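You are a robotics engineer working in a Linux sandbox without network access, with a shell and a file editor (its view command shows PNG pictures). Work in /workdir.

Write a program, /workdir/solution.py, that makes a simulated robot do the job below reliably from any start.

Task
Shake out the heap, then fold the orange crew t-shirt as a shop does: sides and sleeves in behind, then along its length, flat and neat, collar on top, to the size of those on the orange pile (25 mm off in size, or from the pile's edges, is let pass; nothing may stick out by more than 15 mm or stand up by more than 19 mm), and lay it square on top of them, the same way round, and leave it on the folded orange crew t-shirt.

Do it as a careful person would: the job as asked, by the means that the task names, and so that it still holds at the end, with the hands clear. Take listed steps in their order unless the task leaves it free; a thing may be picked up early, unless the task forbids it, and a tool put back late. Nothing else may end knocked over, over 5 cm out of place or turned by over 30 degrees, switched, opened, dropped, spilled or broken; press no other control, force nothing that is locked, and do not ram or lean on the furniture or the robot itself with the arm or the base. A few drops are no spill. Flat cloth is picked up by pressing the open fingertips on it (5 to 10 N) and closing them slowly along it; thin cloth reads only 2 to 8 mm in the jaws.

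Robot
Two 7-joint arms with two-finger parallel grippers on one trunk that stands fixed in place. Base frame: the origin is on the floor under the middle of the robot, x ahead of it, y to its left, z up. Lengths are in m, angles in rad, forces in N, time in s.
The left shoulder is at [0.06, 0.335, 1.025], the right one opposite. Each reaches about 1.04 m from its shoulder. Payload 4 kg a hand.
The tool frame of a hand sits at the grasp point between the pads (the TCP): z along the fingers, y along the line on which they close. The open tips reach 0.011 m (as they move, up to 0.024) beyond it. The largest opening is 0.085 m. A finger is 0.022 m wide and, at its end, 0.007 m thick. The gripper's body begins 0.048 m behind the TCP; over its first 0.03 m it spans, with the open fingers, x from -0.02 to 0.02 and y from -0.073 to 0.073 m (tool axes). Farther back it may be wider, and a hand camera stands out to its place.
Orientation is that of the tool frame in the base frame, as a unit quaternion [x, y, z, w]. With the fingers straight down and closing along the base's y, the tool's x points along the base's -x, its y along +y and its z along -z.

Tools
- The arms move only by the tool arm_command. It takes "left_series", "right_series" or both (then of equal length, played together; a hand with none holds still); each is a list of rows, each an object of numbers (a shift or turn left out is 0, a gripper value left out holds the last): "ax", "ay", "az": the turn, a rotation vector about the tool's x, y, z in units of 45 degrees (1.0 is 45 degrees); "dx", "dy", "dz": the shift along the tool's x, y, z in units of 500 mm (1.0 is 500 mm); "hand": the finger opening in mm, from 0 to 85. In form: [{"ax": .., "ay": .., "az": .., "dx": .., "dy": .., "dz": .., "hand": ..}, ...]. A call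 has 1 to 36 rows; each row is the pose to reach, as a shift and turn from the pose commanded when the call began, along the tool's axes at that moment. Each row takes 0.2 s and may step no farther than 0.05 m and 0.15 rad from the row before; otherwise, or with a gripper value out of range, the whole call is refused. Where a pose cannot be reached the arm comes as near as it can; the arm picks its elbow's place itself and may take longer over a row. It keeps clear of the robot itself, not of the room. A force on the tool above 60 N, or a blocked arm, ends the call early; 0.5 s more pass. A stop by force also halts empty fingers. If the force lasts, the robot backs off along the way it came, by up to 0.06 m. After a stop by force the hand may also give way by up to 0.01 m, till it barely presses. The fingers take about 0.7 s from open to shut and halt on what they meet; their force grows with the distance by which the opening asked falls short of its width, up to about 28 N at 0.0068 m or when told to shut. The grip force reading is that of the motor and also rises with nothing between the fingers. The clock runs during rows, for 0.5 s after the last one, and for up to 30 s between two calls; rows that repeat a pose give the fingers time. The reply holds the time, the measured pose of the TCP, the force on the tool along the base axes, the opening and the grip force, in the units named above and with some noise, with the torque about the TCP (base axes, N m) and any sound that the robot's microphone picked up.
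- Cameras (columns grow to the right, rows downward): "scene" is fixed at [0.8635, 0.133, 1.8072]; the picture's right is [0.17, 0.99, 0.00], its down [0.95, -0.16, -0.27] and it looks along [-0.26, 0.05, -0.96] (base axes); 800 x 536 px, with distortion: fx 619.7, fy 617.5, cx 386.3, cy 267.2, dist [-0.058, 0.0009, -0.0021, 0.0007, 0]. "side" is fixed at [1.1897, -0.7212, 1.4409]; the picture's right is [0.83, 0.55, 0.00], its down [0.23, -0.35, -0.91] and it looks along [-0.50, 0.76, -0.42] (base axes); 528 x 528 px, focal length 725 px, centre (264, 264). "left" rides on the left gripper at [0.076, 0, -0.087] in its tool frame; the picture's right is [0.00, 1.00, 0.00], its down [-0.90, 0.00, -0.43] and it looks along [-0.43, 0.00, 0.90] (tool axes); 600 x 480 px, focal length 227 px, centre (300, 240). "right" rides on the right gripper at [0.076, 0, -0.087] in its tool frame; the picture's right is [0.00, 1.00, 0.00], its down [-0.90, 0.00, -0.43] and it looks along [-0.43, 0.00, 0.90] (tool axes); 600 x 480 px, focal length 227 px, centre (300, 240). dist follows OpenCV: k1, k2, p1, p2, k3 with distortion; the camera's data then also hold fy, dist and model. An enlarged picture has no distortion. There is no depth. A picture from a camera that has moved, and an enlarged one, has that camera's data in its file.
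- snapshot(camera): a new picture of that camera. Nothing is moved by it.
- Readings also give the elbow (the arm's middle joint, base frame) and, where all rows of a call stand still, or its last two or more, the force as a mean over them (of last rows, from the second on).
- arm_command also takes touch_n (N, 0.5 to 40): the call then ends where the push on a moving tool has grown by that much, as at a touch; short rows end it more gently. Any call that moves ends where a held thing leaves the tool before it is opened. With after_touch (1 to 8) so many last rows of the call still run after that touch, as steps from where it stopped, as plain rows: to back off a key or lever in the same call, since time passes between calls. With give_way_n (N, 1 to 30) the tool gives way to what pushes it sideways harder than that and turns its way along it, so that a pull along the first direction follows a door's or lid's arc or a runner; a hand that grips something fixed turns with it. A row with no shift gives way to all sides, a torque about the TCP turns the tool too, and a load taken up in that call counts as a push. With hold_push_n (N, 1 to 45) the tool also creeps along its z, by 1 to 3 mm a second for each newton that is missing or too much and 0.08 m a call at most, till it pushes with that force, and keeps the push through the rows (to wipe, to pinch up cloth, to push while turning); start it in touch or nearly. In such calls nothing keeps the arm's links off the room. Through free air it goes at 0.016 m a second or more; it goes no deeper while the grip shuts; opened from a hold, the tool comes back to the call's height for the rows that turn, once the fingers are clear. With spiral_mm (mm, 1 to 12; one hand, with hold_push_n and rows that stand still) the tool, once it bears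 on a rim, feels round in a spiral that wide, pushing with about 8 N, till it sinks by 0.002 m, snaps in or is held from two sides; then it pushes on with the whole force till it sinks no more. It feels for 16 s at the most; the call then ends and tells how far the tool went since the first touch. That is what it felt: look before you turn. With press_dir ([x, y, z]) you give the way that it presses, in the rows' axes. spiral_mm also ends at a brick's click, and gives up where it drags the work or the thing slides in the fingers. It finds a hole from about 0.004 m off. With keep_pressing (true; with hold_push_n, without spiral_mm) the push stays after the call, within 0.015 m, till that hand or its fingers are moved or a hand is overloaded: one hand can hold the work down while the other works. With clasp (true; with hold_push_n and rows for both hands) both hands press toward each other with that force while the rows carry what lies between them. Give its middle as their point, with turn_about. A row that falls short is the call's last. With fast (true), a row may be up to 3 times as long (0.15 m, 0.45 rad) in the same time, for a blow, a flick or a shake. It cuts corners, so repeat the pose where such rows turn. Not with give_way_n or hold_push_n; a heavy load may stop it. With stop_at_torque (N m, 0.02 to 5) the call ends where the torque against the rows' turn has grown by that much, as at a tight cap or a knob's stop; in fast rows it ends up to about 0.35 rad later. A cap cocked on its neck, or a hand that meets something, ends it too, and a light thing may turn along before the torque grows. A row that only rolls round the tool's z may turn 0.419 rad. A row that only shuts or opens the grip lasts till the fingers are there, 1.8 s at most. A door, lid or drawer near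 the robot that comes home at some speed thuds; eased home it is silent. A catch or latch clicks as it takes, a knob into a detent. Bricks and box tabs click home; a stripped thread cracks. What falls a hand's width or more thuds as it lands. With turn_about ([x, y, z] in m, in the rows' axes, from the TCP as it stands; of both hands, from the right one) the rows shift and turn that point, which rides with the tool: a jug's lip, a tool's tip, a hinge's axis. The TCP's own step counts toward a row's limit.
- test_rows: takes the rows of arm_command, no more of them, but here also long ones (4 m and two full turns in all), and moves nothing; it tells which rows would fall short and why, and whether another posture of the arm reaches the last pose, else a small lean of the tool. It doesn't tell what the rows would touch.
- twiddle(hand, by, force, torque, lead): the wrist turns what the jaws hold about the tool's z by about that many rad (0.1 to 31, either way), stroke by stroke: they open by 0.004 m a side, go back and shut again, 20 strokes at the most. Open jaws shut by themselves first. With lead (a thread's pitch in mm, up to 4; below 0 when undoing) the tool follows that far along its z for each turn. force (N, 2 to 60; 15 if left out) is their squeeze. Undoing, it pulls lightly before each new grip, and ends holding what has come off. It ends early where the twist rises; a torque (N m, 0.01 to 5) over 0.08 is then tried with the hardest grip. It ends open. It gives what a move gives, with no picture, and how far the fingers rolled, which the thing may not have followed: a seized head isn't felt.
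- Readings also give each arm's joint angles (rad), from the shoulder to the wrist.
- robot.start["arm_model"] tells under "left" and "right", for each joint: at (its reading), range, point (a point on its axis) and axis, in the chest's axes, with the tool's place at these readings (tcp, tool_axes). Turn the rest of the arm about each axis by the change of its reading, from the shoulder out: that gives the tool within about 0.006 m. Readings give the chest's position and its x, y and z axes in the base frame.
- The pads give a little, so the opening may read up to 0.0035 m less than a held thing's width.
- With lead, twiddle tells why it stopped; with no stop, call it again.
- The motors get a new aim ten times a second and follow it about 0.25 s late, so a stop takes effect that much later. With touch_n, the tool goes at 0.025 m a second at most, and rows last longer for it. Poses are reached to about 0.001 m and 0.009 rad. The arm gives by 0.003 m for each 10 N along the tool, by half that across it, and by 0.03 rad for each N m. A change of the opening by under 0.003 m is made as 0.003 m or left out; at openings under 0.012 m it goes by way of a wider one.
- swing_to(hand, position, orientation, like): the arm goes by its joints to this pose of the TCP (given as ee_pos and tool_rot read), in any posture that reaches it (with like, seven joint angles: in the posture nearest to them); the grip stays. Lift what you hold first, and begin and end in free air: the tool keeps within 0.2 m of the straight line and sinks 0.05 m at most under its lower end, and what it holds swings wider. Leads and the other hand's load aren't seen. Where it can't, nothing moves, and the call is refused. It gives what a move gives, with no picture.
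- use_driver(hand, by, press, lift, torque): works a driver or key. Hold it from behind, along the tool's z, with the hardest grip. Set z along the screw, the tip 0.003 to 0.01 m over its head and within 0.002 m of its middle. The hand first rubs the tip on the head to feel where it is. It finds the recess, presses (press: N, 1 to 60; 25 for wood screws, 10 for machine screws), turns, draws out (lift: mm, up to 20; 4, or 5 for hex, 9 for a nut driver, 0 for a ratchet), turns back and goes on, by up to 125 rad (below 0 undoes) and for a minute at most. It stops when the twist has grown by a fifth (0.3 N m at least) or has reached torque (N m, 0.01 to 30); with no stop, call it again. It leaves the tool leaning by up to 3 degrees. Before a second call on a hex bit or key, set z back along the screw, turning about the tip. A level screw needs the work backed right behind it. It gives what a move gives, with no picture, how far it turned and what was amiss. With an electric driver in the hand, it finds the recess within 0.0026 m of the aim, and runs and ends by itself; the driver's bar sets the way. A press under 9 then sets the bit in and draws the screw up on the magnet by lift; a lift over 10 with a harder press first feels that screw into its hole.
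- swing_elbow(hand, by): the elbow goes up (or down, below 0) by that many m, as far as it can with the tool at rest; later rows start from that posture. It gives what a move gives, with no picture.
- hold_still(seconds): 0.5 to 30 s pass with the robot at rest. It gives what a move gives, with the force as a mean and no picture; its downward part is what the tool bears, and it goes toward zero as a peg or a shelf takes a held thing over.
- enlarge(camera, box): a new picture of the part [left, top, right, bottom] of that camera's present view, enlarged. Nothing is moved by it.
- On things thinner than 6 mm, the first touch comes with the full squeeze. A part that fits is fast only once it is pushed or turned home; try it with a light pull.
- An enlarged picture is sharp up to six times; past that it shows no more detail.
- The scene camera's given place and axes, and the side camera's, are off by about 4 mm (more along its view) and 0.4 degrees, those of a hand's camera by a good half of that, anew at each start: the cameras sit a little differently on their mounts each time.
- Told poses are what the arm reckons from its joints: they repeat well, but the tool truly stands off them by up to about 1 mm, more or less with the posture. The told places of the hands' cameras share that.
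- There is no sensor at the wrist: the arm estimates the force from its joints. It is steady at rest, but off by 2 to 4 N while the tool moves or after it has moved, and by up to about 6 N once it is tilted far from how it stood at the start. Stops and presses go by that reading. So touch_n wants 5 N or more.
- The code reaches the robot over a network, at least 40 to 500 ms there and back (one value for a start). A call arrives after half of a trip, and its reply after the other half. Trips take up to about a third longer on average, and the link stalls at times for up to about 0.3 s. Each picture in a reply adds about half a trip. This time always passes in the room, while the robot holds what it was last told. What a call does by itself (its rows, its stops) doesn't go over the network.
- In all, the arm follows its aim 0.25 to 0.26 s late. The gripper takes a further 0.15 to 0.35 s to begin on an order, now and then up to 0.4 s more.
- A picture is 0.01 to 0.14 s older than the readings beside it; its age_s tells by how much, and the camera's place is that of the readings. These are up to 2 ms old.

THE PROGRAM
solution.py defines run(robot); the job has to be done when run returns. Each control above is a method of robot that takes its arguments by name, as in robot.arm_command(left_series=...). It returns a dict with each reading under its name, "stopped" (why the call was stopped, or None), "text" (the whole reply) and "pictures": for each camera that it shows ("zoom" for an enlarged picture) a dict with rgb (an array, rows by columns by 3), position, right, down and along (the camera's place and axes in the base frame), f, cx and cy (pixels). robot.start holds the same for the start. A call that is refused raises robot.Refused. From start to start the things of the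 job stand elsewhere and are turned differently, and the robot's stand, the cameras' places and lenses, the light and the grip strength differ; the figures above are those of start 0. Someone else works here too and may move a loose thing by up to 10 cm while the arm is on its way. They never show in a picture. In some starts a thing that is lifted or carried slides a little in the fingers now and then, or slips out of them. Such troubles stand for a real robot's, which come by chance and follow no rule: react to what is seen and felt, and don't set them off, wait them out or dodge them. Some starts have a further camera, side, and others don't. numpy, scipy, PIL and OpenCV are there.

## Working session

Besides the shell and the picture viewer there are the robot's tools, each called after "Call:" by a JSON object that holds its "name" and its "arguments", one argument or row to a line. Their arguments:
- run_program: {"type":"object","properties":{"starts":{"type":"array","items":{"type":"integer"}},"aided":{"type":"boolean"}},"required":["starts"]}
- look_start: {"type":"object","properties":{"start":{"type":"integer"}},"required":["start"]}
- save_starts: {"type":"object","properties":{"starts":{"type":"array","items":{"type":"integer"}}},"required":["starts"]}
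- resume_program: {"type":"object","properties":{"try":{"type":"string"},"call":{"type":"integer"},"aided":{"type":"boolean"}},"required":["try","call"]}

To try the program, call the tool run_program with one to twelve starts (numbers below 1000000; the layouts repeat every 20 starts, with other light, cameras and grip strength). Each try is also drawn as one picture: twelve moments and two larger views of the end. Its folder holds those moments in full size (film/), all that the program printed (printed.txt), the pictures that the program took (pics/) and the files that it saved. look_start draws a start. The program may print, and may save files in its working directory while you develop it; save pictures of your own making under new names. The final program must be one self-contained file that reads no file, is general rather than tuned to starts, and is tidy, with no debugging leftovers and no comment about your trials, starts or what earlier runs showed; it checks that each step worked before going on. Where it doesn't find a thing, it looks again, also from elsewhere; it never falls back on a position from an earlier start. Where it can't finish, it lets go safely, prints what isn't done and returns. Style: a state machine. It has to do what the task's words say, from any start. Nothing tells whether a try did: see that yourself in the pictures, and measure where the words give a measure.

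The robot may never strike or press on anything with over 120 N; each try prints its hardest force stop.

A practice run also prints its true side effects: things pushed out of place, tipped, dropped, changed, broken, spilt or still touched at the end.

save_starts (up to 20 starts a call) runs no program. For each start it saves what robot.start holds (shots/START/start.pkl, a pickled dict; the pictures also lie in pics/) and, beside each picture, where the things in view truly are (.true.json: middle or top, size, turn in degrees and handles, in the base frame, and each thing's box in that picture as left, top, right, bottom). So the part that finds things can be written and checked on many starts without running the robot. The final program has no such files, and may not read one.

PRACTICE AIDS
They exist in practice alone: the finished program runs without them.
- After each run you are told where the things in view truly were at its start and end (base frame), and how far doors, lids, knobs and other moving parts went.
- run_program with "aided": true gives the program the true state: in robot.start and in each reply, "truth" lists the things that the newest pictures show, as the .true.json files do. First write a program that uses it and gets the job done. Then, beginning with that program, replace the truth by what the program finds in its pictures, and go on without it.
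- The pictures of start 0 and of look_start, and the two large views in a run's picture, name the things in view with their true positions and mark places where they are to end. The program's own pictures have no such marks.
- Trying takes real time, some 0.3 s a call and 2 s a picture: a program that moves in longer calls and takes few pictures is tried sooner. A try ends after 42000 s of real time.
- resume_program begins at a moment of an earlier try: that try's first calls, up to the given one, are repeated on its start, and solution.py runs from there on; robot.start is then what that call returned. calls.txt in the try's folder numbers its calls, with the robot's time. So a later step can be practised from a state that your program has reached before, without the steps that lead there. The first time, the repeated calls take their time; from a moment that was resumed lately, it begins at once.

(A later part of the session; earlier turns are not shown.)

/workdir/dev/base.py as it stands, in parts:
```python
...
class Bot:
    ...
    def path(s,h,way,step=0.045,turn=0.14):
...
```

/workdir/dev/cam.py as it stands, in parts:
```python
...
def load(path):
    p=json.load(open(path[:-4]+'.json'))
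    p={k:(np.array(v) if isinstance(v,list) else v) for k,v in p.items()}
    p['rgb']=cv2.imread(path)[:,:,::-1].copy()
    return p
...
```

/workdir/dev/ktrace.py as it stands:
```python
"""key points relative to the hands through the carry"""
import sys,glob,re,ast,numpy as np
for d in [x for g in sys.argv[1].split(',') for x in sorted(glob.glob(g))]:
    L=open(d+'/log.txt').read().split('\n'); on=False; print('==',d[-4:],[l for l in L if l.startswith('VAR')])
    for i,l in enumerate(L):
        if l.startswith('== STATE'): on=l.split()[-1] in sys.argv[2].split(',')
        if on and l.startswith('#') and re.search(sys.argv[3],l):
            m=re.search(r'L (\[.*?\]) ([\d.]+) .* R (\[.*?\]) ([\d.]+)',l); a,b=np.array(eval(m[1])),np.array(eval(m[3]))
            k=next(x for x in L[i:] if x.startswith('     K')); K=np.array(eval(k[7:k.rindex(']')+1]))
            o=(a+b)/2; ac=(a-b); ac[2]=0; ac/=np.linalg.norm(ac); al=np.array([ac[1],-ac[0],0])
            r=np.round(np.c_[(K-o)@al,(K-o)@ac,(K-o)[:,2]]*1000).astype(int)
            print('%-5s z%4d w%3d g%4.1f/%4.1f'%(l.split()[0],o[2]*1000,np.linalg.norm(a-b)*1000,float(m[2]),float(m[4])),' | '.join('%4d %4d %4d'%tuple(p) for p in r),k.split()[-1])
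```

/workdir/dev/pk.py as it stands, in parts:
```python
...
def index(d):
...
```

View /workdir/view/a.png

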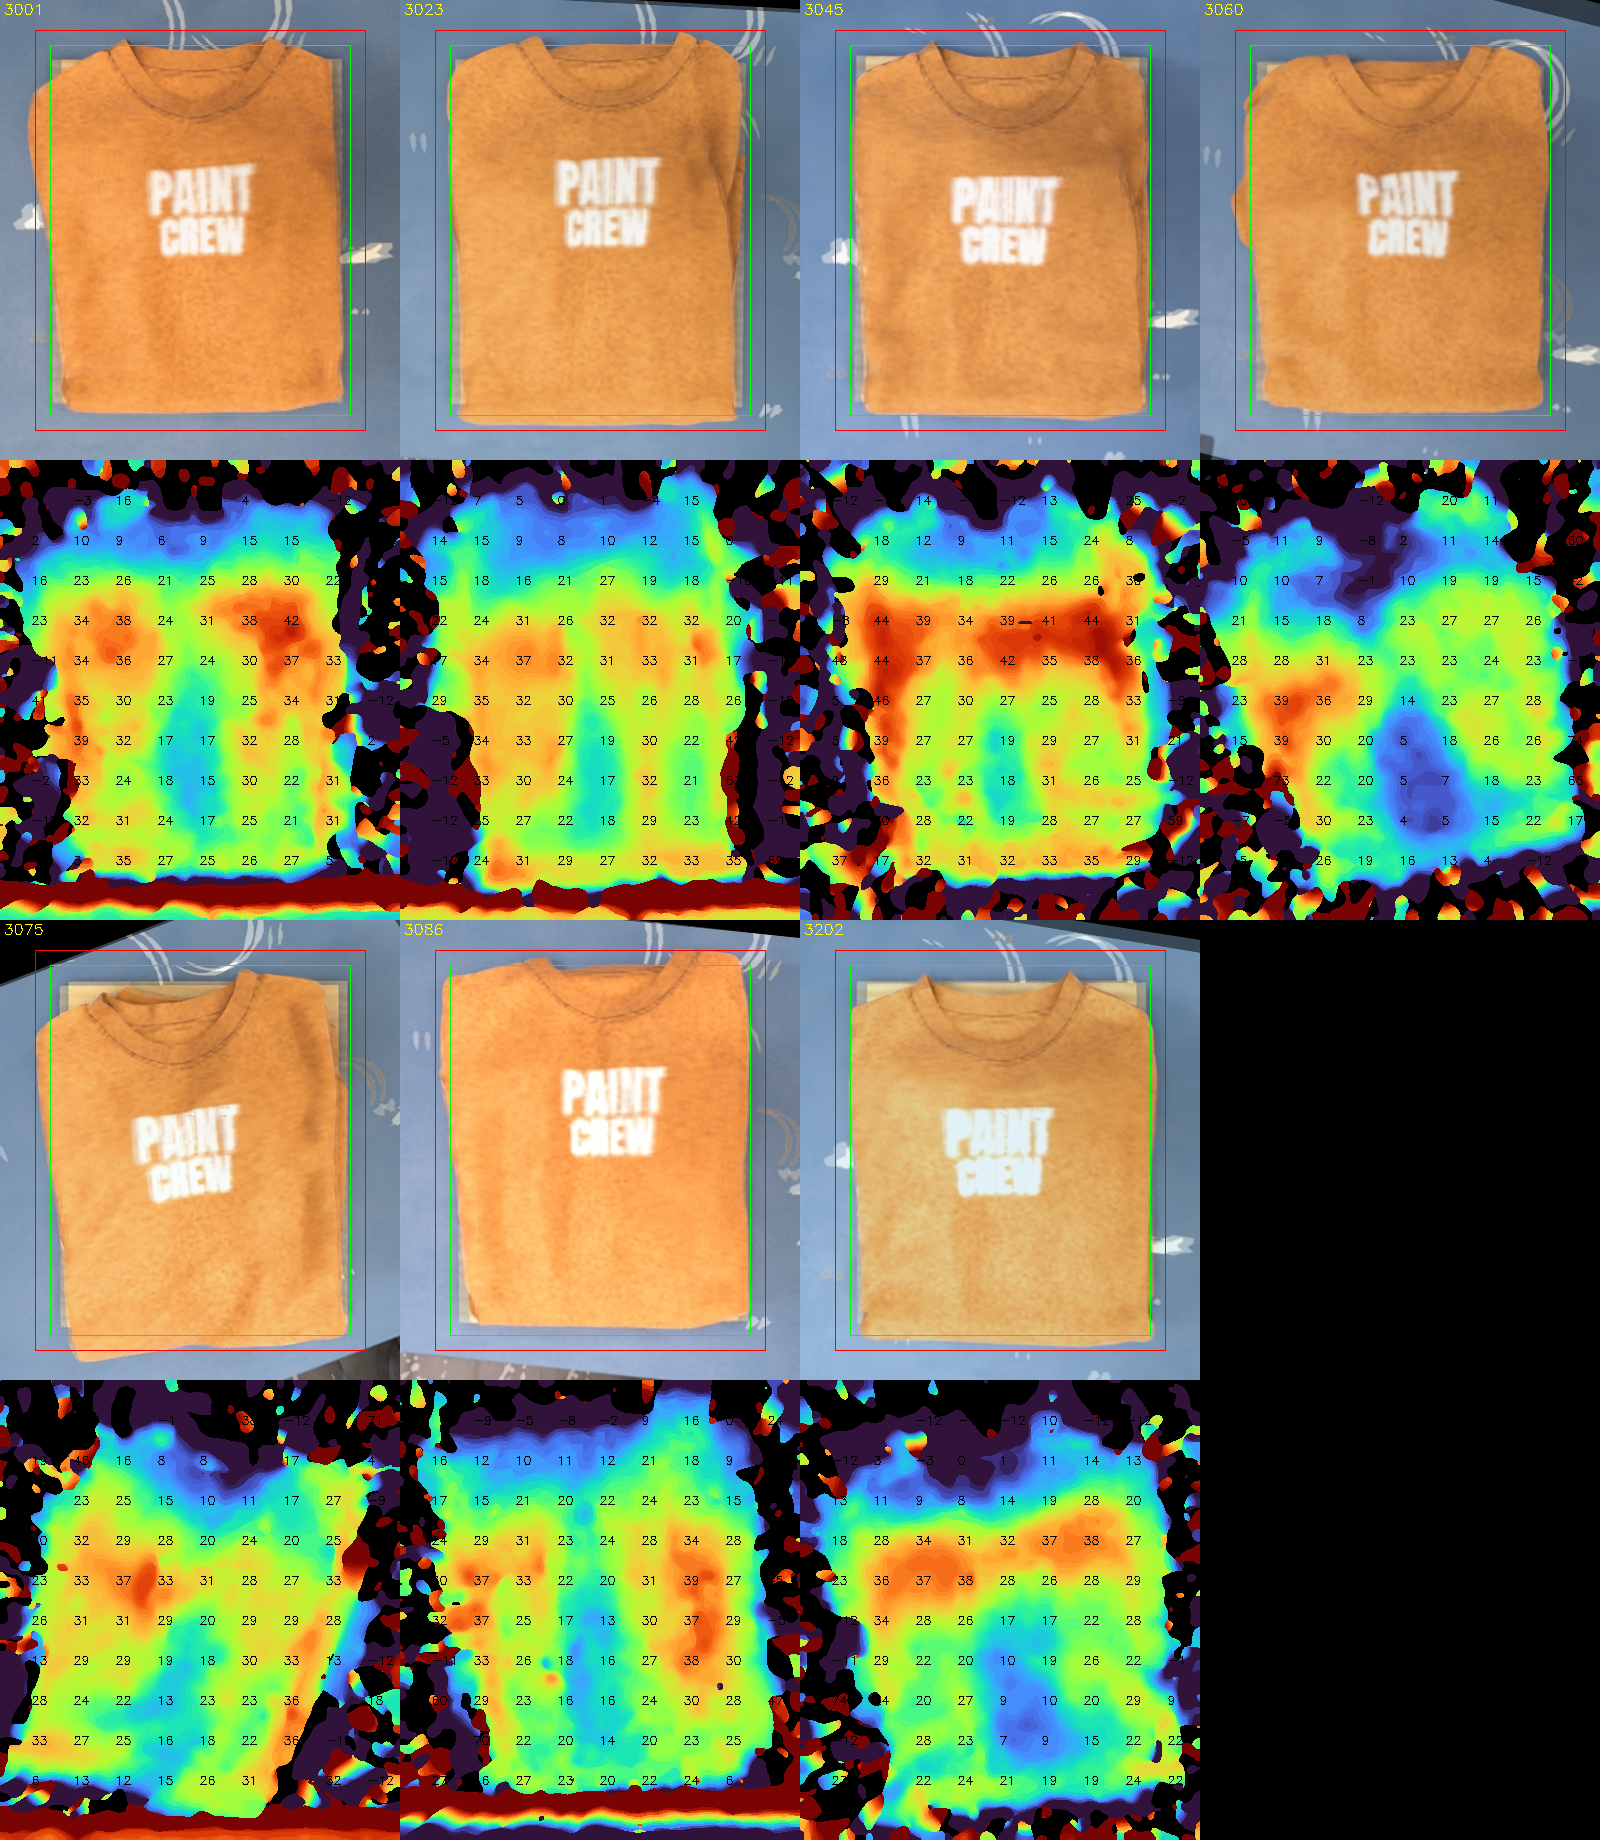

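```bash
cd /workdir && R='runs/012_start3001,runs/012_start3023,runs/012_start3045,runs/012_start3060,runs/012_start3075,runs/012_start3086,runs/012_start3202'; python3 dev/tv.py view/a.png 7 $R 0.33,1.08,-0.33,0.13,0.002 0.752 'enlarge.*fold_side' && python3 dev/tv.py view/b.png 7 $R 0.33,0.78,-0.33,0.13,0.002 0.76 'enlarge.*fold_length' && python3 -c "
import cv2,numpy as np
a,b=cv2.imread('view/a.png'),cv2.imread('view/b.png'); cv2.imwrite('view/a.png',np.vstack([a,b]))"; python3 dev/ktrace.py $R fold_length,carry 'fold_length/look|carry\[|through|carry/grasp/pinch/pinch' | cut -c1-150
```

```text
== 3001 ["VAR 1 (0.013, 0.023, '')"]
#98   z1290 w339 g85.3/85.3   90  -47 -501 |   72 -158 -495 |  -30 -188 -522 |  -32  -51 -530 | -104  -97 -584 0.804
#99   z1290 w340 g85.3/85.3   89  -48 -501 |   71 -159 -495 |  -31 -188 -521 |  -33  -51 -530 | -105  -97 -583 0.804
#100  z1290 w340 g85.3/85.3   89  -48 -501 |   71 -159 -495 |  -31 -188 -521 |  -33  -51 -530 | -105  -97 -583 0.804
#112  z1196 w205 g 5.6/ 7.7  -27   44 -283 |  -29  -76 -284 |  -14  -87 -257 |  -12   32 -256 |    9  -17 -345 1.219
#114  z1197 w206 g 5.6/ 7.1  -14   72 -293 |   14  -69 -284 |   18  -79 -254 |   -1   55 -263 |   48  -30 -337 1.214
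#116  z 933 w205 g 5.3/ 6.8  140   81 -142 |  150  -66 -142 |  141  -70 -126 |  139   65 -136 |  197  -31 -192 0.948
#118  z 804 w205 g 5.3/ 7.1  257   91  -11 |  275  -68  -11 |  256  -68    3 |  255   76   -4 |  343   -9  -14 0.828
== 3023 ["VAR 3 (0.013, 0.023, '')"]
#87   z1289 w342 g85.1/85.1   52    8 -506 |   31  -96 -503 |  -40  -90 -535 |  -36   10 -530 | -101  -49 -578 0.797
#88   z1289 w340 g85.1/85.1   52    9 -506 |   31  -95 -503 |  -40  -89 -535 |  -36   11 -530 | -100  -47 -578 0.797
#89   z1290 w339 g85.1/85.1   52    8 -507 |   30  -96 -504 |  -41  -90 -536 |  -36   10 -531 | -101  -48 -579 0.797
#101  z1199 w200 g 6.7/ 7.2  -23   60 -262 |  -29  -64 -256 |  -15  -46 -267 |  -17   40 -272 |   19  -12 -356 1.225
#103  z1201 w200 g 6.7/ 6.7  -10   75 -268 |  -11  -60 -254 |    8  -44 -261 |   -5   51 -277 |   50  -26 -348 1.223
#105  z 937 w203 g 6.4/ 6.4  115   78 -146 |   94  -59 -145 |  125  -43 -148 |  129   61 -148 |  204  -27 -195 0.956
#107  z 807 w200 g 6.4/ 6.4  241   83  -15 |  238  -56  -14 |  267  -42  -17 |  263   68  -19 |  356   -8  -22 0.834
== 3045 ["VAR 5 (0.013, 0.023, 'again')"]
#87   z1289 w342 g85.3/85.3   65  -32 -507 |   40 -161 -500 |  -49 -114 -531 |  -47  -34 -538 | -104  -93 -584 0.796
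#88   z1290 w340 g85.3/85.3   65  -32 -508 |   40 -161 -501 |  -49 -114 -532 |  -47  -34 -539 | -104  -93 -585 0.796
#89   z1290 w340 g85.3/85.3   66  -32 -508 |   41 -161 -501 |  -48 -114 -532 |  -46  -34 -539 | -103  -93 -585 0.796
#101  z1197 w200 g 7.3/ 7.6  -23   74 -294 |  -13  -78 -278 |   -8  -36 -245 |  -18   57 -250 |   -5    0 -338 1.223
#103  z1196 w199 g 6.7/ 7.3   12   91 -299 |   12  -55 -273 |   15  -28 -239 |    6   65 -257 |   64  -10 -328 1.217
#105  z 933 w201 g 6.5/ 6.7  142   92 -141 |  104  -65 -143 |  104  -49 -139 |  101   66 -144 |  193  -16 -184 0.951
#107  z 805 w198 g 6.5/ 7.3  277  101  -12 |  248  -61   -6 |  235  -41   -4 |  248   67   -8 |  331   -5  -15 0.831
== 3060 ["VAR 0 (0.013, 0.023, '')"]
#87   z1290 w340 g85.3/85.3   57  -44 -510 |   45 -158 -507 |  -43 -191 -537 |  -51  -64 -537 | -103 -109 -582 0.795
#88   z1290 w339 g85.3/85.3   57  -44 -510 |   44 -158 -507 |  -44 -190 -537 |  -51  -64 -537 | -104 -108 -582 0.795
#89   z1290 w340 g85.3/85.3   57  -43 -510 |   44 -157 -507 |  -44 -190 -537 |  -51  -63 -537 | -104 -107 -582 0.795
#101  z1197 w210 g 4.7/ 6.5  -26  108 -283 |  -29  -84 -283 |  -20  -84 -263 |  -23   51 -262 |   -3    3 -346 1.221
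#103  z1197 w208 g 4.7/ 6.1  -13  139 -288 |  -11  -74 -278 |   -1  -69 -255 |   -8   74 -270 |   34  -18 -337 1.215
#105  z 932 w211 g 4.3/ 6.1   85  148 -146 |   75  -69 -142 |   85  -62 -142 |   62   78 -144 |  167  -12 -143 0.946
#107  z 804 w210 g 4.3/ 6.1  242  153  -15 |  243  -70   -8 |  249  -64  -11 |  229   77  -15 |  334   -8  -14 0.836
== 3075 ["VAR 15 (0.013, 0.023, '')"]
#88   z1290 w342 g85.2/85.2   42   37 -501 |   16 -115 -501 |  -51 -120 -534 |  -39   35 -528 | -105  -52 -580 0.799
#89   z1290 w342 g85.2/85.2   43   37 -501 |   16 -115 -501 |  -51 -120 -534 |  -38   35 -528 | -105  -52 -580 0.799
#90   z1290 w340 g85.2/85.2   44   36 -501 |   19 -116 -501 |  -48 -121 -533 |  -37   34 -528 | -103  -54 -579 0.799
#102  z1194 w211 g 7.2/ 6.0  -33   80 -279 |  -40  -79 -274 |  -29  -66 -261 |  -23   77 -230 |    0   17 -333 1.222
#104  z1196 w210 g 6.7/ 5.6   -9   83 -285 |  -20  -80 -274 |  -18  -64 -249 |   -7   80 -233 |    0   -4 -324 1.22
#106  z 931 w212 g 6.7/ 5.6  171   86 -138 |  143  -81 -133 |  130  -65 -130 |  122   83 -135 |  198   -2 -189 0.951
#108  z 805 w213 g 6.7/ 5.6  265  101  -12 |  259  -75   -9 |  247  -57   -7 |  215   94   -7 |  327   20  -15 0.833
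== 3086 ["VAR 6 (0.027, 0.019, '')"]
#87   z1290 w340 g85.0/85.3   69  -19 -518 |   70 -113 -496 |  -50 -132 -534 |  -41   -3 -530 | -104  -70 -580 0.797
#88   z1290 w340 g85.3/85.3   69  -19 -517 |   69 -113 -496 |  -51 -132 -533 |  -41   -3 -529 | -104  -69 -579 0.797
#89   z1290 w340 g85.3/85.3   70  -19 -517 |   70 -113 -496 |  -50 -132 -533 |  -40   -3 -529 | -103  -69 -579 0.797
#101  z1197 w202 g 4.7/ 6.8  -20  108 -282 |  -11  -49 -272 |   -8  -63 -282 |  -24   58 -280 |   14   -1 -363 1.218
#103  z1196 w204 g 4.3/ 6.1  -14  134 -282 |   -7  -54 -274 |   -4  -64 -277 |  -13   83 -284 |   19   -8 -357 1.211
#105  z 931 w200 g 3.6/ 5.0  122  116 -139 |  117  -59 -137 |  127  -62 -142 |  124   65 -142 |  192  -22 -190 0.945
#107  z 802 w202 g 4.0/ 5.8  262  131   -8 |  245  -64   -2 |  278  -68  -13 |  261   64  -13 |  355  -13  -29 0.828
== 3202 ["VAR 2 (0.013, 0.023, 'centre')"]
#100  z1289 w341 g85.3/84.8   78  -56 -505 |   58 -183 -501 |  -38 -225 -531 |  -50  -55 -534 | -106 -116 -580 0.791
#101  z1290 w340 g85.3/84.8   78  -55 -506 |   58 -182 -502 |  -38 -225 -532 |  -50  -55 -535 | -106 -115 -581 0.791
#102  z1290 w341 g85.3/84.8   79  -55 -506 |   60 -182 -502 |  -36 -224 -532 |  -49  -55 -535 | -104 -115 -581 0.791
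#114  z1196 w219 g 8.8/ 6.9  -34   51 -285 |  -33  -79 -271 |  -24 -103 -242 |  -11   71 -248 |  -12   12 -335 1.222
#116  z1196 w220 g 8.4/ 6.9   -9   74 -292 |   -9  -70 -271 |    4  -90 -243 |   11   91 -251 |   19    7 -331 1.216
#118  z 932 w221 g 7.6/ 6.9  128   69 -142 |   95  -74 -142 |  105  -87 -141 |  112   91 -133 |  195   -1 -185 0.95
#120  z 805 w217 g 7.1/ 7.1  252   67  -16 |  245  -80   -4 |  241  -89    5 |  232   94    4 |  321    6  -16 0.832
```

View /workdir/view/a.png

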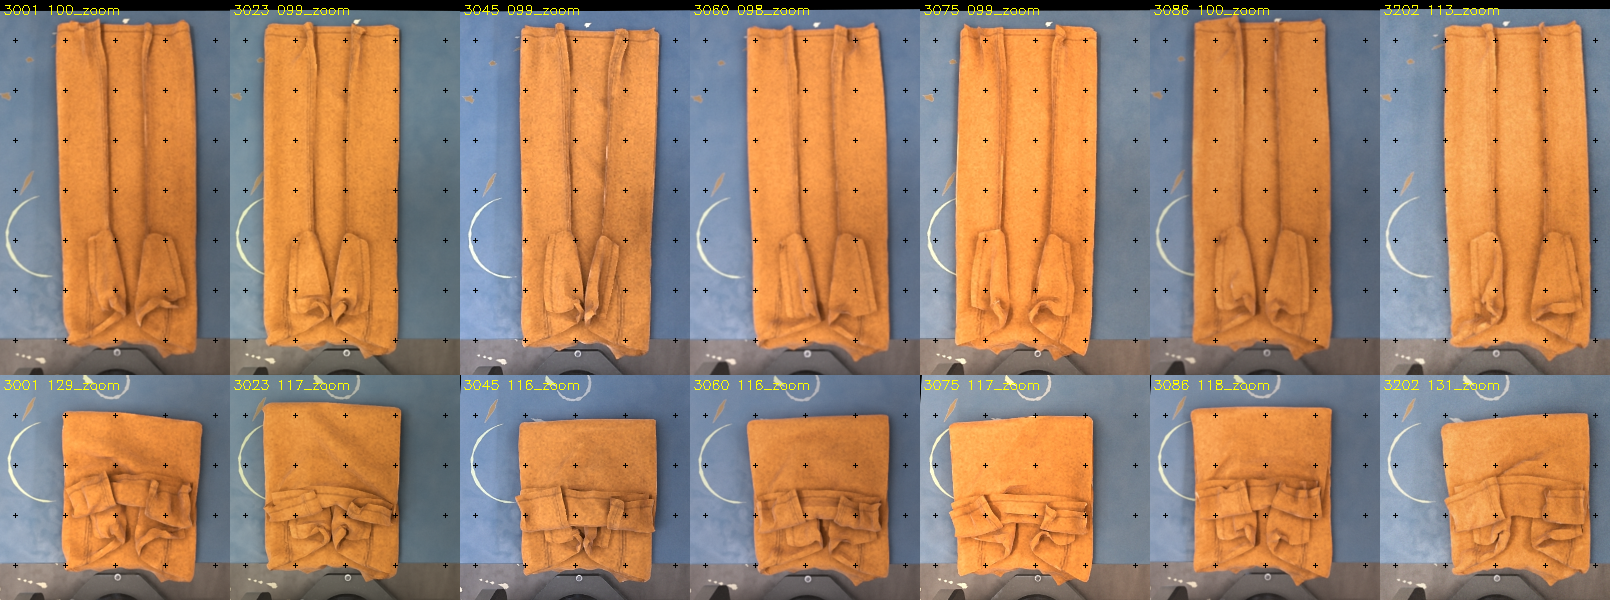

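```bash
cd /workdir && python3 dev/ktrace.py 'runs/011_*' fold_length,carry 'carry/grasp/grasp\[|carry/grasp/pinch|carry\[|through|lay_on' | cut -c1-130 | awk '/^==/{print; n=0; next} {print}' | grep -v 'z 9[0-9][0-9]' | head -90
```

```text
== 2000 ["VAR 0 ('B', 0.4, 0.022, 0.025, 0.01)"]
#104  z 850 w261 g50.5/50.5 -168   90  -63 | -204 -101  -70 | -250  -43  -98 | -236  104  -99 | -296   -2 -142 0.792
#107  z 745 w257 g50.8/50.8 -169   87   42 | -205 -104   35 | -253  -46    7 | -237  102    6 | -298   -5  -37 0.792
#109  z 761 w257 g 7.9/ 6.9 -149   86   22 | -185 -104   17 | -239  -45   -9 | -221  104  -10 | -300    0  -42 0.793
#112  z1198 w256 g 7.9/ 6.9  -14   98 -274 |   -8  -98 -272 |   -4  -51 -263 |    1   97 -241 |   16    4 -342 1.225
#115  z1198 w258 g 7.6/ 6.9  -11  115 -278 |    5  -98 -274 |   -4  -54 -261 |    1  110 -245 |    8   -4 -339 1.218
#121  z 805 w258 g 7.3/ 6.3  251  118   -4 |  239 -120   -3 |  245  -62  -17 |  230  114    0 |  334  -10  -16 0.831
#125  z 894 w259 g45.2/45.2  260  115  -93 |  249 -123  -92 |  254  -65 -105 |  240  111  -88 |  343  -14 -104 0.828
== 2024 ["VAR 4 ('B', 0.22, 0.022, 0.03, 0.01)"]
#108  z 849 w242 g50.4/50.4 -159   93  -69 | -206  -91  -62 | -266  -41  -95 | -230   49  -78 | -306    0 -143 0.791
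#111  z 744 w244 g50.8/51.2 -157   88   36 | -200  -97   43 | -262  -48   10 | -228   44   27 | -302   -7  -38 0.791
#113  z 762 w246 g 6.8/ 7.2 -142   86   18 | -189  -97   26 | -252  -49   -8 | -217   49   10 | -302   -7  -50 0.793
#116  z1194 w241 g 6.8/ 7.2  -23  114 -278 |  -23 -113 -263 |   -8  -59 -279 |  -28   48 -243 |   -7    3 -351 1.217
#119  z1195 w241 g 6.0/ 6.4  -10  127 -282 |    5 -110 -266 |    4  -73 -272 |  -20   65 -249 |   18  -13 -348 1.216
#125  z 803 w241 g 6.4/ 6.4  257  134   -7 |  249 -109  -11 |  266  -87  -12 |  224   77  -13 |  350   -2  -14 0.829
#129  z 886 w243 g44.8/45.2  268  133  -89 |  260 -110  -94 |  277  -88  -94 |  236   76  -95 |  362   -3  -96 0.829
== 2056 ["VAR 16 ('B', 0.4, 0.014, 0.03, 0.01)"]
#103  z 850 w267 g50.5/50.5 -139   82  -74 | -162  -98  -64 | -264 -146 -101 | -254   59  -94 | -333   14 -128 0.792
#106  z 744 w257 g50.8/50.8 -135   89   33 | -159  -93   42 | -262 -140    6 | -251   67   13 | -330   21  -21 0.792
#108  z 762 w257 g 6.7/ 7.5 -120   86   13 | -144  -96   23 | -250 -144  -11 | -241   65   -5 | -329   19  -30 0.791
#111  z1200 w257 g 6.7/ 7.5  -30   92 -272 |  -28 -104 -258 |  -23 -148 -266 |  -23   62 -261 |  -12   15 -356 1.223
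#114  z1201 w254 g 6.7/ 7.2  -20  111 -276 |   -9  -95 -262 |    2 -142 -267 |   -9   81 -266 |   14   16 -353 1.219
#120  z 805 w258 g 6.7/ 6.7  247  115  -12 |  247 -107   -9 |  260 -138  -15 |  253   91  -12 |  355   19  -16 0.828
#124  z 892 w255 g44.7/45.2  256  113 -100 |  258 -108  -96 |  272 -139 -102 |  263   90  -99 |  366   19 -103 0.822
== 2067 ["VAR 7 ('B', 0.4, 0.006, 0.03, 0.01)"]
#104  z 850 w244 g50.0/50.0 -145   83  -64 | -177  -95  -74 | -232  -41  -96 | -222   56 -102 | -299   11 -131 0.793
#107  z 745 w247 g50.3/50.3 -151   79   39 | -181  -99   33 | -237  -46   10 | -228   51    4 | -305    5  -25 0.794
#109  z 763 w246 g 7.2/ 7.2 -136   75   19 | -161 -100   15 | -224  -49   -8 | -216   50  -14 | -303    3  -33 0.793
#112  z1197 w243 g 7.2/ 7.2  -31   77 -287 |  -33 -118 -274 |  -20  -50 -241 |  -23   49 -235 |   -1    9 -330 1.225
#115  z1198 w242 g 6.8/ 7.2   -6   88 -293 |    2 -122 -280 |   -2  -52 -237 |   -5   57 -244 |   19   -1 -327 1.217
#121  z 805 w243 g 6.5/ 6.8  257   95  -11 |  245 -180  -47 |  228  -64   -8 |  235   69   -6 |  324   10  -16 0.831
#125  z 892 w244 g45.2/44.8  267   93  -99 |  253 -182 -134 |  238  -66  -95 |  247   66  -93 |  335    7 -103 0.824
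== 2088 ["VAR 8 ('B', 0.22, 0.014, 0.045, 0.01)"]
#104  z 849 w214 g50.4/50.4 -135   74  -73 | -204 -110  -52 | -249  -82  -98 | -239   52  -97 | -299    4 -144 0.799
#107  z 744 w219 g50.7/50.7 -128   77   32 | -202 -106   53 | -246  -76    7 | -233   58    8 | -294   11  -39 0.799
#109  z 762 w221 g 7.3/ 6.8 -113   72   13 | -183 -109   35 | -234  -79  -10 | -224   57   -9 | -294   10  -50 0.799
#112  z1197 w217 g 7.3/ 6.8  -32   73 -286 |  -27 -114 -273 |  -20  -83 -260 |  -24   46 -247 |    6   13 -338 1.223
#115  z1198 w215 g 6.8/ 6.5  -10   92 -292 |    3  -96 -278 |    0  -70 -255 |   -4   60 -254 |   23    4 -337 1.219
#121  z 805 w213 g 6.8/ 6.0  261   88   -4 |  258 -110   -8 |  245  -81  -14 |  241   68  -12 |  336    4  -16 0.83
#125  z 893 w214 g44.7/45.2  273   85  -92 |  269 -112  -96 |  256  -83 -101 |  252   66  -99 |  347    2 -103 0.826
== 2113 ["VAR 13 ('B', 0.4, 0.022, 0.045, 0.01)"]
#104  z 850 w231 g50.3/50.3 -142   84  -69 | -164  -70  -70 | -259  -91  -98 | -255   57  -92 | -313  -14 -140 0.794
#107  z 746 w221 g51.1/51.1 -143   86   35 | -167  -68   34 | -262  -88    6 | -256   61   12 | -315  -10  -36 0.794
#109  z 764 w221 g 7.2/ 6.8 -127   84   17 | -149  -66   16 | -249  -88  -12 | -242   62   -6 | -318   -8  -42 0.794
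#112  z1197 w219 g 7.2/ 6.8  -32   85 -275 |  -39 -114 -280 |  -17  -86 -273 |  -21   64 -268 |    0   -5 -356 1.217
#115  z1198 w218 g 7.2/ 6.1  -16  110 -279 |  -15 -100 -287 |    3  -72 -268 |   -6   95 -271 |   18    1 -352 1.218
#121  z 806 w220 g 6.8/ 5.1  250  115  -13 |  253 -121  -16 |  260  -91  -14 |  256   96  -16 |  354    4  -16 0.826
#125  z 893 w222 g44.8/45.2  261  113 -101 |  264 -124 -103 |  271  -94 -101 |  268   93 -104 |  365    0 -103 0.826
== 2129 ["VAR 9 ('B', 0.4, 0.014, 0.04, 0.02)"]
#104  z 850 w226 g50.4/50.4 -176   76  -60 | -234 -111  -70 | -260  -82  -94 | -252   60  -97 | -311   -6 -139 0.795
#107  z 744 w227 g50.8/51.1 -175   77   46 | -233 -111   38 | -259  -81   13 | -250   61   10 | -311   -5  -32 0.796
#109  z 762 w226 g 7.6/ 6.8 -158   75   26 | -214 -114   20 | -249  -83   -5 | -239   62   -7 | -313   -3  -41 0.797
#112  z1198 w225 g 7.6/ 6.8   -4  101 -272 |   -8 -101 -267 |   -2  -72 -268 |   -2   61 -264 |   26    1 -348 1.223
#115  z1198 w225 g 7.6/ 6.5   -9   98 -275 |  -28  -80 -264 |  -23  -60 -254 |  -14   64 -265 |   19  -15 -338 1.22
#121  z 806 w225 g 7.6/ 6.8  256  107   -8 |  255  -92   -4 |  259  -73  -10 |  257   68  -12 |  343    3  -16 0.835
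#125  z 891 w225 g45.4/45.7  266  112  -93 |  266  -88  -90 |  269  -68  -96 |  268   72  -98 |  353    7 -101 0.824
== 2154 ["VAR 14 ('B', 0.22, 0.022, 0.03, -0.035)"]
#104  z 850 w253 g49.9/49.9 -190   93  -68 | -222  -90  -66 | -267  -38  -94 | -262   51  -99 | -321   -4 -139 0.795
#107  z 744 w254 g50.5/50.5 -184   92   38 | -215  -92   41 | -260  -41   13 | -256   48    8 | -314   -7  -32 0.795
#109  z 762 w254 g 6.7/ 7.2 -167   93   20 | -202  -90   22 | -252  -39   -5 | -248   53   -9 | -322    0  -42 0.797
#112  z1198 w254 g 6.4/ 7.2  -27  104 -262 |  -16 -109 -261 |  -13  -49 -280 |  -19   59 -269 |   -2    7 -359 1.222
#115  z1201 w251 g 6.4/ 6.7  -15  122 -265 |    9 -117 -260 |   -1  -57 -274 |    3   70 -273 |   14    1 -355 1.223
#121  z 805 w254 g 5.5/ 6.7  230  136  -10 |  236 -128  -12 |  268  -54  -13 |  260   73  -17 |  356    7  -19 0.831
#125  z 893 w254 g44.7/44.7  240  137  -97 |  246 -127 -100 |  277  -53 -101 |  270   74 -104 |  365    7 -106 0.824
== 2175 ["VAR 15 ('B', 0.4, 0.006, 0.02, 0.06)"]
#104  z 851 w268 g50.3/50.3 -165  108  -70 | -259 -101  -76 | -252  -59  -99 | -245   46  -93 | -305   10 -143 0.794
#107  z 744 w267 g50.7/50.7 -163  104   38 | -256 -106   31 | -249  -63    8 | -244   42   15 | -304    5  -36 0.794
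#109  z 762 w268 g 7.0/ 7.4 -146  100   21 | -242 -111   12 | -236  -66  -11 | -232   42   -3 | -309    5  -44 0.795
#112  z1198 w267 g 7.0/ 7.4  -29  113 -281 |  -32 -127 -262 |  -29  -75 -273 |  -15   58 -255 |    1   26 -348 1.221
#115  z1198 w268 g 6.6/ 7.0  -10  126 -285 |  -15 -128 -264 |  -15  -68 -269 |    3   77 -260 |   20   20 -344 1.218
#121  z 806 w264 g 6.2/ 6.2  265  129  -10 |  222 -200  -52 |  256  -81  -10 |  247   84  -11 |  342   26  -16 0.831
#125  z 893 w265 g45.2/45.6  273  136  -97 |  233 -194 -140 |  267  -74  -98 |  256   91  -98 |  352   33 -103 0.821
== 2182 ["VAR 2 ('A', 1.0, 0.014, 0.03, 0.01)"]
#104  z 851 w251 g50.0/50.0  285   96 -106 |  266  -84 -102 |  219  -67 -104 |  162   88 -103 |  324   12 -109 0.776
#107  z 744 w253 g50.3/50.7  282   90    1 |  261  -90    5 |  215  -73    3 |  158   83    4 |  320    6   -2 0.775
#109  z 762 w252 g 6.8/ 6.8  276   95  -17 |  257  -90  -10 |  211  -72  -13 |  153   86  -14 |  312    6  -20 0.79
#112  z1201 w249 g 6.8/ 6.8    6   88 -294 |   11  -97 -280 |    3  -80 -236 |   -7   87 -190 |   36    5 -319 1.228
#115  z1199 w250 g 6.8/ 6.5    7   98 -296 |    9  -96 -276 |    9  -81 -232 |   -5   92 -197 |   40   -6 -316 1.219
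#121  z 806 w248 g 6.8/ 6.1  271   85   -7 |  252  -75   -1 |  226  -74  -10 |  202   78   -8 |  323    3  -16 0.83
#125  z 893 w247 g44.8/45.2  282   83  -95 |  264  -77  -88 |  237  -76  -97 |  213   74  -95 |  333    1 -103 0.827
== 2210 ["VAR 10 ('A', 0.35, 0.014, 0.03, 0.02)"]
#105  z 850 w236 g50.0/50.0  260   83 -102 |  266  -49  -99 |  144  -45  -97 |  138   39  -99 |  325   -1 -109 0.783
#108  z 743 w235 g50.4/50.8  262   80    6 |  265  -52    9 |  144  -46   11 |  139   38    9 |  325   -5    0 0.783
#110  z 759 w236 g 8.0/ 7.2  257   83  -12 |  262  -51   -5 |  138  -46  -10 |  133   41   -9 |  317   -1  -18 0.791
#113  z1195 w234 g 7.6/ 7.2   -2   69 -262 |  -10  -73 -280 |   -9  -52 -194 |  -22   40 -153 |   26   -1 -314 1.224
#116  z1194 w234 g 7.6/ 7.2  -16   87 -271 |  -12  -64 -275 |  -15  -46 -189 |  -20   46 -163 |   22   -6 -315 1.219
#122  z 802 w234 g 7.6/ 6.8  250   81   -5 |  238  -65   13 |  212  -44   -4 |  190   47   -9 |  321    1  -12 0.832
#126  z 890 w233 g45.6/44.8  261   82  -94 |  250  -63  -75 |  223  -42  -92 |  200   48  -97 |  331    3 -100 0.825
== 2237 ["VAR 17 ('A', 0.35, 0.022, 0.045, 0.01)"]
#105  z 851 w223 g50.4/50.0  275   72 -105 |  276  -76 -102 |  167  -31 -100 |  137   53  -98 |  322  -23 -109 0.781
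```

```bash
cd /workdir && for s in 3001 3023 3045 3060 3075 3086 3202; do echo == $s; sed -n '/STATE fold_length/,/landing/p' runs/012_start$s/log.txt | grep 'spot\|^#' | grep -v 'look\|over_pile' | sed 's/ t [0-9.]* wall [0-9]*//; s/key dist.*//; s/fold_length/FL/g; s/deeper 0.0//' | cut -c1-165| head -16 | grep -v 'grasp/grasp\[' ; done
```

```text
== 3001
   spot left [0.992, 0.013]  open 0.038 goal [-0.474, -0.01] 
   spot right [0.997, -0.243]  open 0.038 goal [-0.474, -0.01] 
#84 FL/grasp/grasp/pinch[6] L [0.993, -0.007, 0.752] 0.0 29.9 [-3.1, 1.5, 7.8] R [0.993, -0.231, 0.75] 5.3 5.9 [-0.6, -3.4, 8.4]
#85 FL/grasp/grasp/pinch[1] L [0.992, -0.005, 0.768] 0.0 30.2 [-0.9, 1.6, -2.9] R [0.991, -0.231, 0.766] 3.1 37.9 [0.4, -0.9, 0.2]
   spot left [0.99, 0.004] 07 open 0.045 goal [-0.466, -0.009] 
   spot right [0.995, -0.237] 07 open 0.045 goal [-0.466, -0.009] 
#93 FL/grasp/grasp/pinch[6] L [0.994, -0.021, 0.753] 1.9 37.8 [-2.2, 1.6, 7.3] R [0.99, -0.221, 0.751] 3.7 37.7 [-0.2, -0.2, 7.8]
#94 FL/grasp/grasp/pinch[1] L [0.994, -0.019, 0.769] 1.9 38.2 [-1.0, 0.4, -2.4] R [0.989, -0.223, 0.768] 3.7 37.6 [-0.4, 0.0, 0.5]
#97 FL/FL[14] L [0.528, -0.031, 0.781] 1.9 37.4 [-0.1, -0.4, -0.8] R [0.523, -0.232, 0.78] 3.7 38.1 [-0.4, -0.9, 1.5]
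   spot left [0.7, -0.03]  open 0.05 goal 0.103 
   spot right [0.682, -0.235]  open 0.05 goal -0.103 
== 3023
   spot left [1.005, 0.055]  open 0.038 goal [-0.498, 0.001] 
   spot right [1.004, -0.197]  open 0.038 goal [-0.498, 0.001] 
#82 FL/grasp/grasp/pinch[6] L [1.002, 0.036, 0.752] 1.6 44.6 [-1.2, -2.3, 7.3] R [1.001, -0.185, 0.751] 2.4 44.4 [1.0, 0.1, 7.3]
#83 FL/grasp/grasp/pinch[1] L [1.001, 0.038, 0.768] 1.6 44.6 [-1.6, -0.7, 1.7] R [1.0, -0.185, 0.769] 2.4 44.7 [-0.7, 1.0, -0.1]
#86 FL/FL[15] L [0.503, 0.038, 0.781] 1.6 44.1 [-0.9, 0.1, 0.2] R [0.503, -0.182, 0.781] 2.4 44.8 [0.6, 1.1, -0.4]
   spot left [0.716, 0.03]  open 0.05 goal 0.101 
   spot right [0.71, -0.171]  open 0.05 goal -0.101 
#99 carry/grasp/grasp/pinch[3] L [0.713, 0.027, 0.749] 7.2 33.9 [-2.1, -1.6, 10.4] R [0.707, -0.171, 0.748] 7.2 44.6 [0.1, 0.9, 9.4]
#100 carry/grasp/grasp/pinch[1] L [0.712, 0.029, 0.763] 6.7 32.1 [0.4, -2.3, 1.3] R [0.706, -0.171, 0.763] 7.2 45.0 [-1.4, 2.0, -1.6]
#101 carry[12] L [0.587, 0.028, 1.199] 6.7 32.6 [-0.5, -1.8, -0.8] R [0.58, -0.172, 1.199] 7.2 44.7 [1.0, 2.5, -1.0]
== 3045
   spot left [0.987, 0.003]  open 0.038 goal [-0.482, 0.006] 
   spot right [0.984, -0.257]  open 0.038 goal [-0.482, 0.006] 
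#82 FL/grasp/grasp/pinch[6] L [0.989, -0.014, 0.753] 3.2 21.6 [-0.5, 2.0, 8.1] R [0.988, -0.243, 0.75] 4.1 22.2 [0.4, -0.3, 7.1]
#83 FL/grasp/grasp/pinch[1] L [0.987, -0.012, 0.767] 3.2 21.6 [-1.3, 0.6, 0.2] R [0.984, -0.243, 0.766] 3.5 21.6 [1.0, -0.3, 1.4]
#86 FL/FL[14] L [0.505, -0.007, 0.782] 3.2 21.7 [-0.9, 1.0, 1.1] R [0.503, -0.238, 0.78] 3.5 21.5 [2.5, 0.4, 1.9]
   spot left [0.676, -0.022]  open 0.05 goal 0.1 
   spot right [0.682, -0.222]  open 0.05 goal -0.1 
#99 carry/grasp/grasp/pinch[3] L [0.683, -0.022, 0.748] 7.6 22.2 [1.2, -1.5, 7.5] R [0.682, -0.219, 0.748] 7.6 21.7 [-1.7, 0.7, 9.9]
#100 carry/grasp/grasp/pinch[1] L [0.68, -0.02, 0.762] 7.3 21.9 [0.4, 0.0, -0.5] R [0.681, -0.221, 0.763] 7.6 21.7 [0.1, 3.5, -0.7]
#101 carry[13] L [0.545, -0.022, 1.197] 7.3 21.6 [-0.9, 0.4, -0.1] R [0.55, -0.222, 1.197] 7.6 21.7 [0.7, 1.6, 0.2]
== 3060
   spot left [0.99, 0.011]  open 0.038 goal [-0.491, -0.014] 
   spot right [0.998, -0.237]  open 0.038 goal [-0.491, -0.014] 
#82 FL/grasp/grasp/pinch[6] L [0.997, -0.011, 0.753] 2.9 42.6 [-0.5, 2.2, 7.8] R [1.0, -0.223, 0.75] 3.2 42.9 [0.4, -0.8, 7.4]
#83 FL/grasp/grasp/pinch[1] L [0.996, -0.01, 0.769] 2.9 42.8 [0.7, 2.4, 0.6] R [0.998, -0.224, 0.763] 3.2 42.5 [1.2, -0.2, -0.7]
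#86 FL/FL[15] L [0.506, -0.025, 0.781] 2.9 42.8 [1.5, 1.8, 0.1] R [0.508, -0.236, 0.786] 3.2 43.3 [1.2, 1.1, 0.3]
   spot left [0.682, -0.019]  open 0.05 goal 0.105 
   spot right [0.692, -0.229]  open 0.05 goal -0.105 
#99 carry/grasp/grasp/pinch[3] L [0.682, -0.021, 0.75] 4.7 43.6 [1.8, -2.0, 8.7] R [0.696, -0.23, 0.748] 7.2 42.9 [2.6, 0.1, 9.3]
#100 carry/grasp/grasp/pinch[1] L [0.68, -0.017, 0.764] 4.7 43.0 [1.0, -0.1, 0.6] R [0.693, -0.23, 0.763] 6.5 42.9 [-0.1, 1.7, -0.7]
#101 carry[12] L [0.552, -0.017, 1.197] 4.7 42.8 [2.4, -1.3, 0.0] R [0.563, -0.227, 1.197] 6.5 42.8 [1.2, 2.0, -2.3]
== 3075
   spot left [1.003, 0.045]  open 0.038 goal [-0.504, 0.009] 
   spot right [0.999, -0.213]  open 0.038 goal [-0.504, 0.009] 
#83 FL/grasp/grasp/pinch[6] L [0.99, 0.032, 0.752] 4.8 3.6 [0.2, 3.1, 7.9] R [1.003, -0.197, 0.751] 3.6 35.2 [-2.4, 1.0, 8.3]
#84 FL/grasp/grasp/pinch[1] L [0.988, 0.033, 0.764] 2.4 34.9 [1.7, 3.0, 2.0] R [1.0, -0.199, 0.759] 3.6 35.0 [-1.3, 1.8, -0.6]
#87 FL/FL[16] L [0.485, 0.043, 0.782] 2.4 34.5 [2.2, 1.6, 0.6] R [0.495, -0.188, 0.782] 3.6 34.9 [-1.5, 0.8, 0.8]
   spot left [0.678, 0.037]  open 0.05 goal 0.106 
   spot right [0.69, -0.175]  open 0.05 goal -0.106 
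#100 carry/grasp/grasp/pinch[3] L [0.673, 0.038, 0.747] 7.6 35.2 [-1.3, 1.0, 9.3] R [0.69, -0.173, 0.748] 6.5 35.0 [-3.0, 3.0, 9.9]
#101 carry/grasp/grasp/pinch[1] L [0.672, 0.041, 0.762] 7.2 34.7 [-0.7, 0.1, 0.2] R [0.688, -0.175, 0.762] 6.0 34.3 [-1.6, 2.9, -1.6]
#102 carry[13] L [0.548, 0.037, 1.194] 7.2 34.8 [-1.1, 1.6, -0.2] R [0.561, -0.174, 1.195] 6.0 34.8 [-1.1, 1.6, -4.1]
== 3086
   spot left [1.002, 0.035]  open 0.038 goal [-0.476, -0.006] 
   spot right [1.005, -0.209]  open 0.038 goal [-0.476, -0.006] 
#82 FL/grasp/grasp/pinch[6] L [1.001, 0.014, 0.753] 6.1 2.4 [-0.2, 3.5, 7.8] R [1.006, -0.193, 0.752] 4.0 22.0 [-1.7, 0.5, 8.5]
#83 FL/grasp/grasp/pinch[1] L [1.001, 0.016, 0.767] 3.2 22.0 [0.2, 1.8, 0.5] R [1.004, -0.194, 0.765] 4.0 22.0 [-0.5, 0.7, -1.3]
#86 FL/FL[14] L [0.524, 0.012, 0.782] 3.2 21.6 [0.5, 0.7, -0.2] R [0.527, -0.197, 0.78] 4.0 21.6 [-0.7, -1.3, 0.9]
   spot left [0.704, 0.011]  open 0.05 goal 0.102 
   spot right [0.708, -0.192]  open 0.05 goal -0.102 
#99 carry/grasp/grasp/pinch[3] L [0.702, 0.01, 0.749] 7.2 11.0 [1.5, -0.1, 8.4] R [0.705, -0.195, 0.75] 7.6 21.6 [1.3, -0.4, 8.3]
#100 carry/grasp/grasp/pinch[1] L [0.7, 0.012, 0.763] 6.1 8.0 [0.9, -0.7, -1.0] R [0.703, -0.196, 0.766] 6.8 21.7 [-1.1, 0.9, -0.8]
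#101 carry[12] L [0.573, 0.013, 1.197] 4.7 21.9 [-0.4, -0.3, -0.9] R [0.578, -0.189, 1.197] 6.8 21.7 [0.1, -0.2, -0.6]
== 3202
   spot left [0.986, -0.007]  open 0.038 goal [-0.474, -0.013] 
   spot right [0.993, -0.263]  open 0.038 goal [-0.474, -0.013] 
#95 FL/grasp/grasp/pinch[6] L [0.972, -0.024, 0.752] 3.6 7.1 [-2.6, 1.2, 8.0] R [0.993, -0.253, 0.751] 5.2 6.3 [0.1, -1.1, 8.2]
#96 FL/grasp/grasp/pinch[1] L [0.969, -0.021, 0.76] 2.4 4.3 [-1.3, -1.7, -2.0] R [0.99, -0.253, 0.763] 4.3 3.4 [1.2, 0.2, 0.7]
#99 FL/FL[14] L [0.494, -0.032, 0.783] 2.4 4.3 [0.2, -1.8, -1.3] R [0.515, -0.265, 0.781] 4.3 3.6 [1.1, 0.2, 0.7]
   spot left [0.676, -0.028]  open 0.05 goal 0.11 
   spot right [0.696, -0.248]  open 0.05 goal -0.11 
#112 carry/grasp/grasp/pinch[3] L [0.676, -0.032, 0.749] 9.2 28.6 [0.9, -0.4, 7.5] R [0.696, -0.247, 0.748] 7.1 28.6 [-1.3, 0.9, 9.9]
#113 carry/grasp/grasp/pinch[1] L [0.673, -0.031, 0.761] 8.8 29.1 [0.5, -0.6, -1.7] R [0.694, -0.248, 0.764] 6.9 29.1 [0.4, 1.2, 0.6]
#114 carry[13] L [0.547, -0.029, 1.196] 8.8 28.7 [-0.5, -2.1, -2.8] R [0.568, -0.247, 1.196] 6.9 29.1 [-0.6, 1.9, -2.1]
```

```bash
cd /workdir && python3 - <<'E'
import sys,glob,re,cv2,numpy as np
sys.path.insert(0,'dev'); from cam import *; from pk import index
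ims=[]
for s,first in ((3111,100),(3152,60),(3127,100),(3178,10)):
    d='runs/012_start%d'%s; I=[x for x in index(d) if int(x[0].split('/')[-1][:3])>first and re.search('(trail|hang_by_sleeves|spread|recover)/look',x[1])]
    keep=[x for i,x in enumerate(I) if not (i+1<len(I) and I[i+1][1].split()[-1]==x[1].split()[-1] and int(I[i+1][1].split()[3])==int(x[1].split()[3])+1)]
    keep=[x for i,x in enumerate(keep) if not('recover' in x[1] and i and 'recover' in keep[i-1][1])][:14]
    for f,l in keep:
        im=top(load(f),0.745,0.33,1.15,-0.6,0.45,0.0047)[...,::-1].copy(); cv2.putText(im,'%d %s %s'%(s,f.split('/')[-1][:5],l.split()[-1].split('/')[0][:6]),(3,12),0,0.42,(0,255,255),1); ims.append(im)
    ims+=[np.zeros_like(ims[0])]*(-len(ims)%7)
cv2.imwrite('view/a.png',np.vstack([np.hstack(ims[i:i+7]) for i in range(0,len(ims),7)]))
E
for s in 3111 3152 3127 3178; do echo == $s; grep 'key dist\|^== STATE\|pull_taut\[1\]' runs/012_start$s/log.txt | sed -n '/STATE recover/,$p' | python3 -c "
import sys,re,numpy as np
o=[]
for l in sys.stdin:
    if l.startswith('=='): o.append('|'+l.split()[-1][:5])
    elif 'key dist' in l:
        k=eval(l.split('key dist')[1]); i=int(np.argmin(k)); o.append('%s:%s%d'%(l.split()[1][0],['h0','h1','s2','s3','nk'][i],k[i]*1000))
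    else:
        m=re.findall(r'[LR] (\[.*?\])',l); o.append('%.2f'%(np.linalg.norm(np.subtract(eval(m[0]),eval(m[1])))+0.016))
print(' '.join(o)[:900])"; done
```

```text
== 3111
|recov |surve |pick r:h172 |trail l:s354 |span 0.73 |hang_ |pick r:s214 |trail l:s312 |span 0.73 |hang_ l:h125 0.58 0.60 |surve |sprea l:h143 r:h042 0.42 0.43 |surve |sprea l:h162 r:h045 0.42 |surve |sprea l:h169 r:h034 0.42 0.43 |surve |pick r:h034 |trail l:s269 |span 0.74 |hang_
== 3152
|recov |trail l:nk104 |span 0.77 |hang_ r:h017 0.63 0.65 |surve |pick r:h021 |trail l:s222 |span 0.79 |hang_ |pick r:s315 |trail l:h157 |span 0.77 |hang_ l:s238 0.68 |surve |sprea l:h121 r:h024 0.45 |surve |pick r:s226 |recov |surve |pick r:s225 |recov |surve |pick r:s225 |recov |surve |pick r:s225 |recov |surve |pick r:s224 |recov |surve |pick r:s226 |recov |surve |pick r:s225 |recov |surve |pick r:s226 |recov |surve |pick r:s227 |recov |surve |pick r:s228 |recov |surve |pick r:s224 |give_
== 3127
|recov |surve |pick r:h148 |trail l:s393 |span 0.72 0.76 |hang_ |pick r:s217 |trail l:s315 |span 0.73 |hang_ l:h082 0.73 |surve |pick r:h031 |recov |surve |pick r:h032 |recov |surve |pick r:h032 |recov |surve |pick r:h031 |recov |surve |pick r:h031 |recov |surve |pick r:h031 |recov |surve |pick r:h031 |recov |surve |pick r:h031 |recov |surve |pick r:h032 |recov |surve |pick r:h031 |recov |surve |pick r:h032 |give_
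== 3178
|recov |trail |recov |trail |recov |trail |recov |surve |pick r:h043 |trail l:nk39 |span 0.70 0.72 |hang_ |pick r:h1181 |trail l:nk24 |span 0.71 0.74 |hang_ |pick r:h0187 |trail l:nk48 |span 0.72 0.76 |hang_ l:s323 0.68 |surve |pick |recov |surve |pick |recov |surve |pick |recov |surve |pick |recov |surve |pick |recov |surve |pick |recov |surve |pick |recov |surve |pick |give_
```

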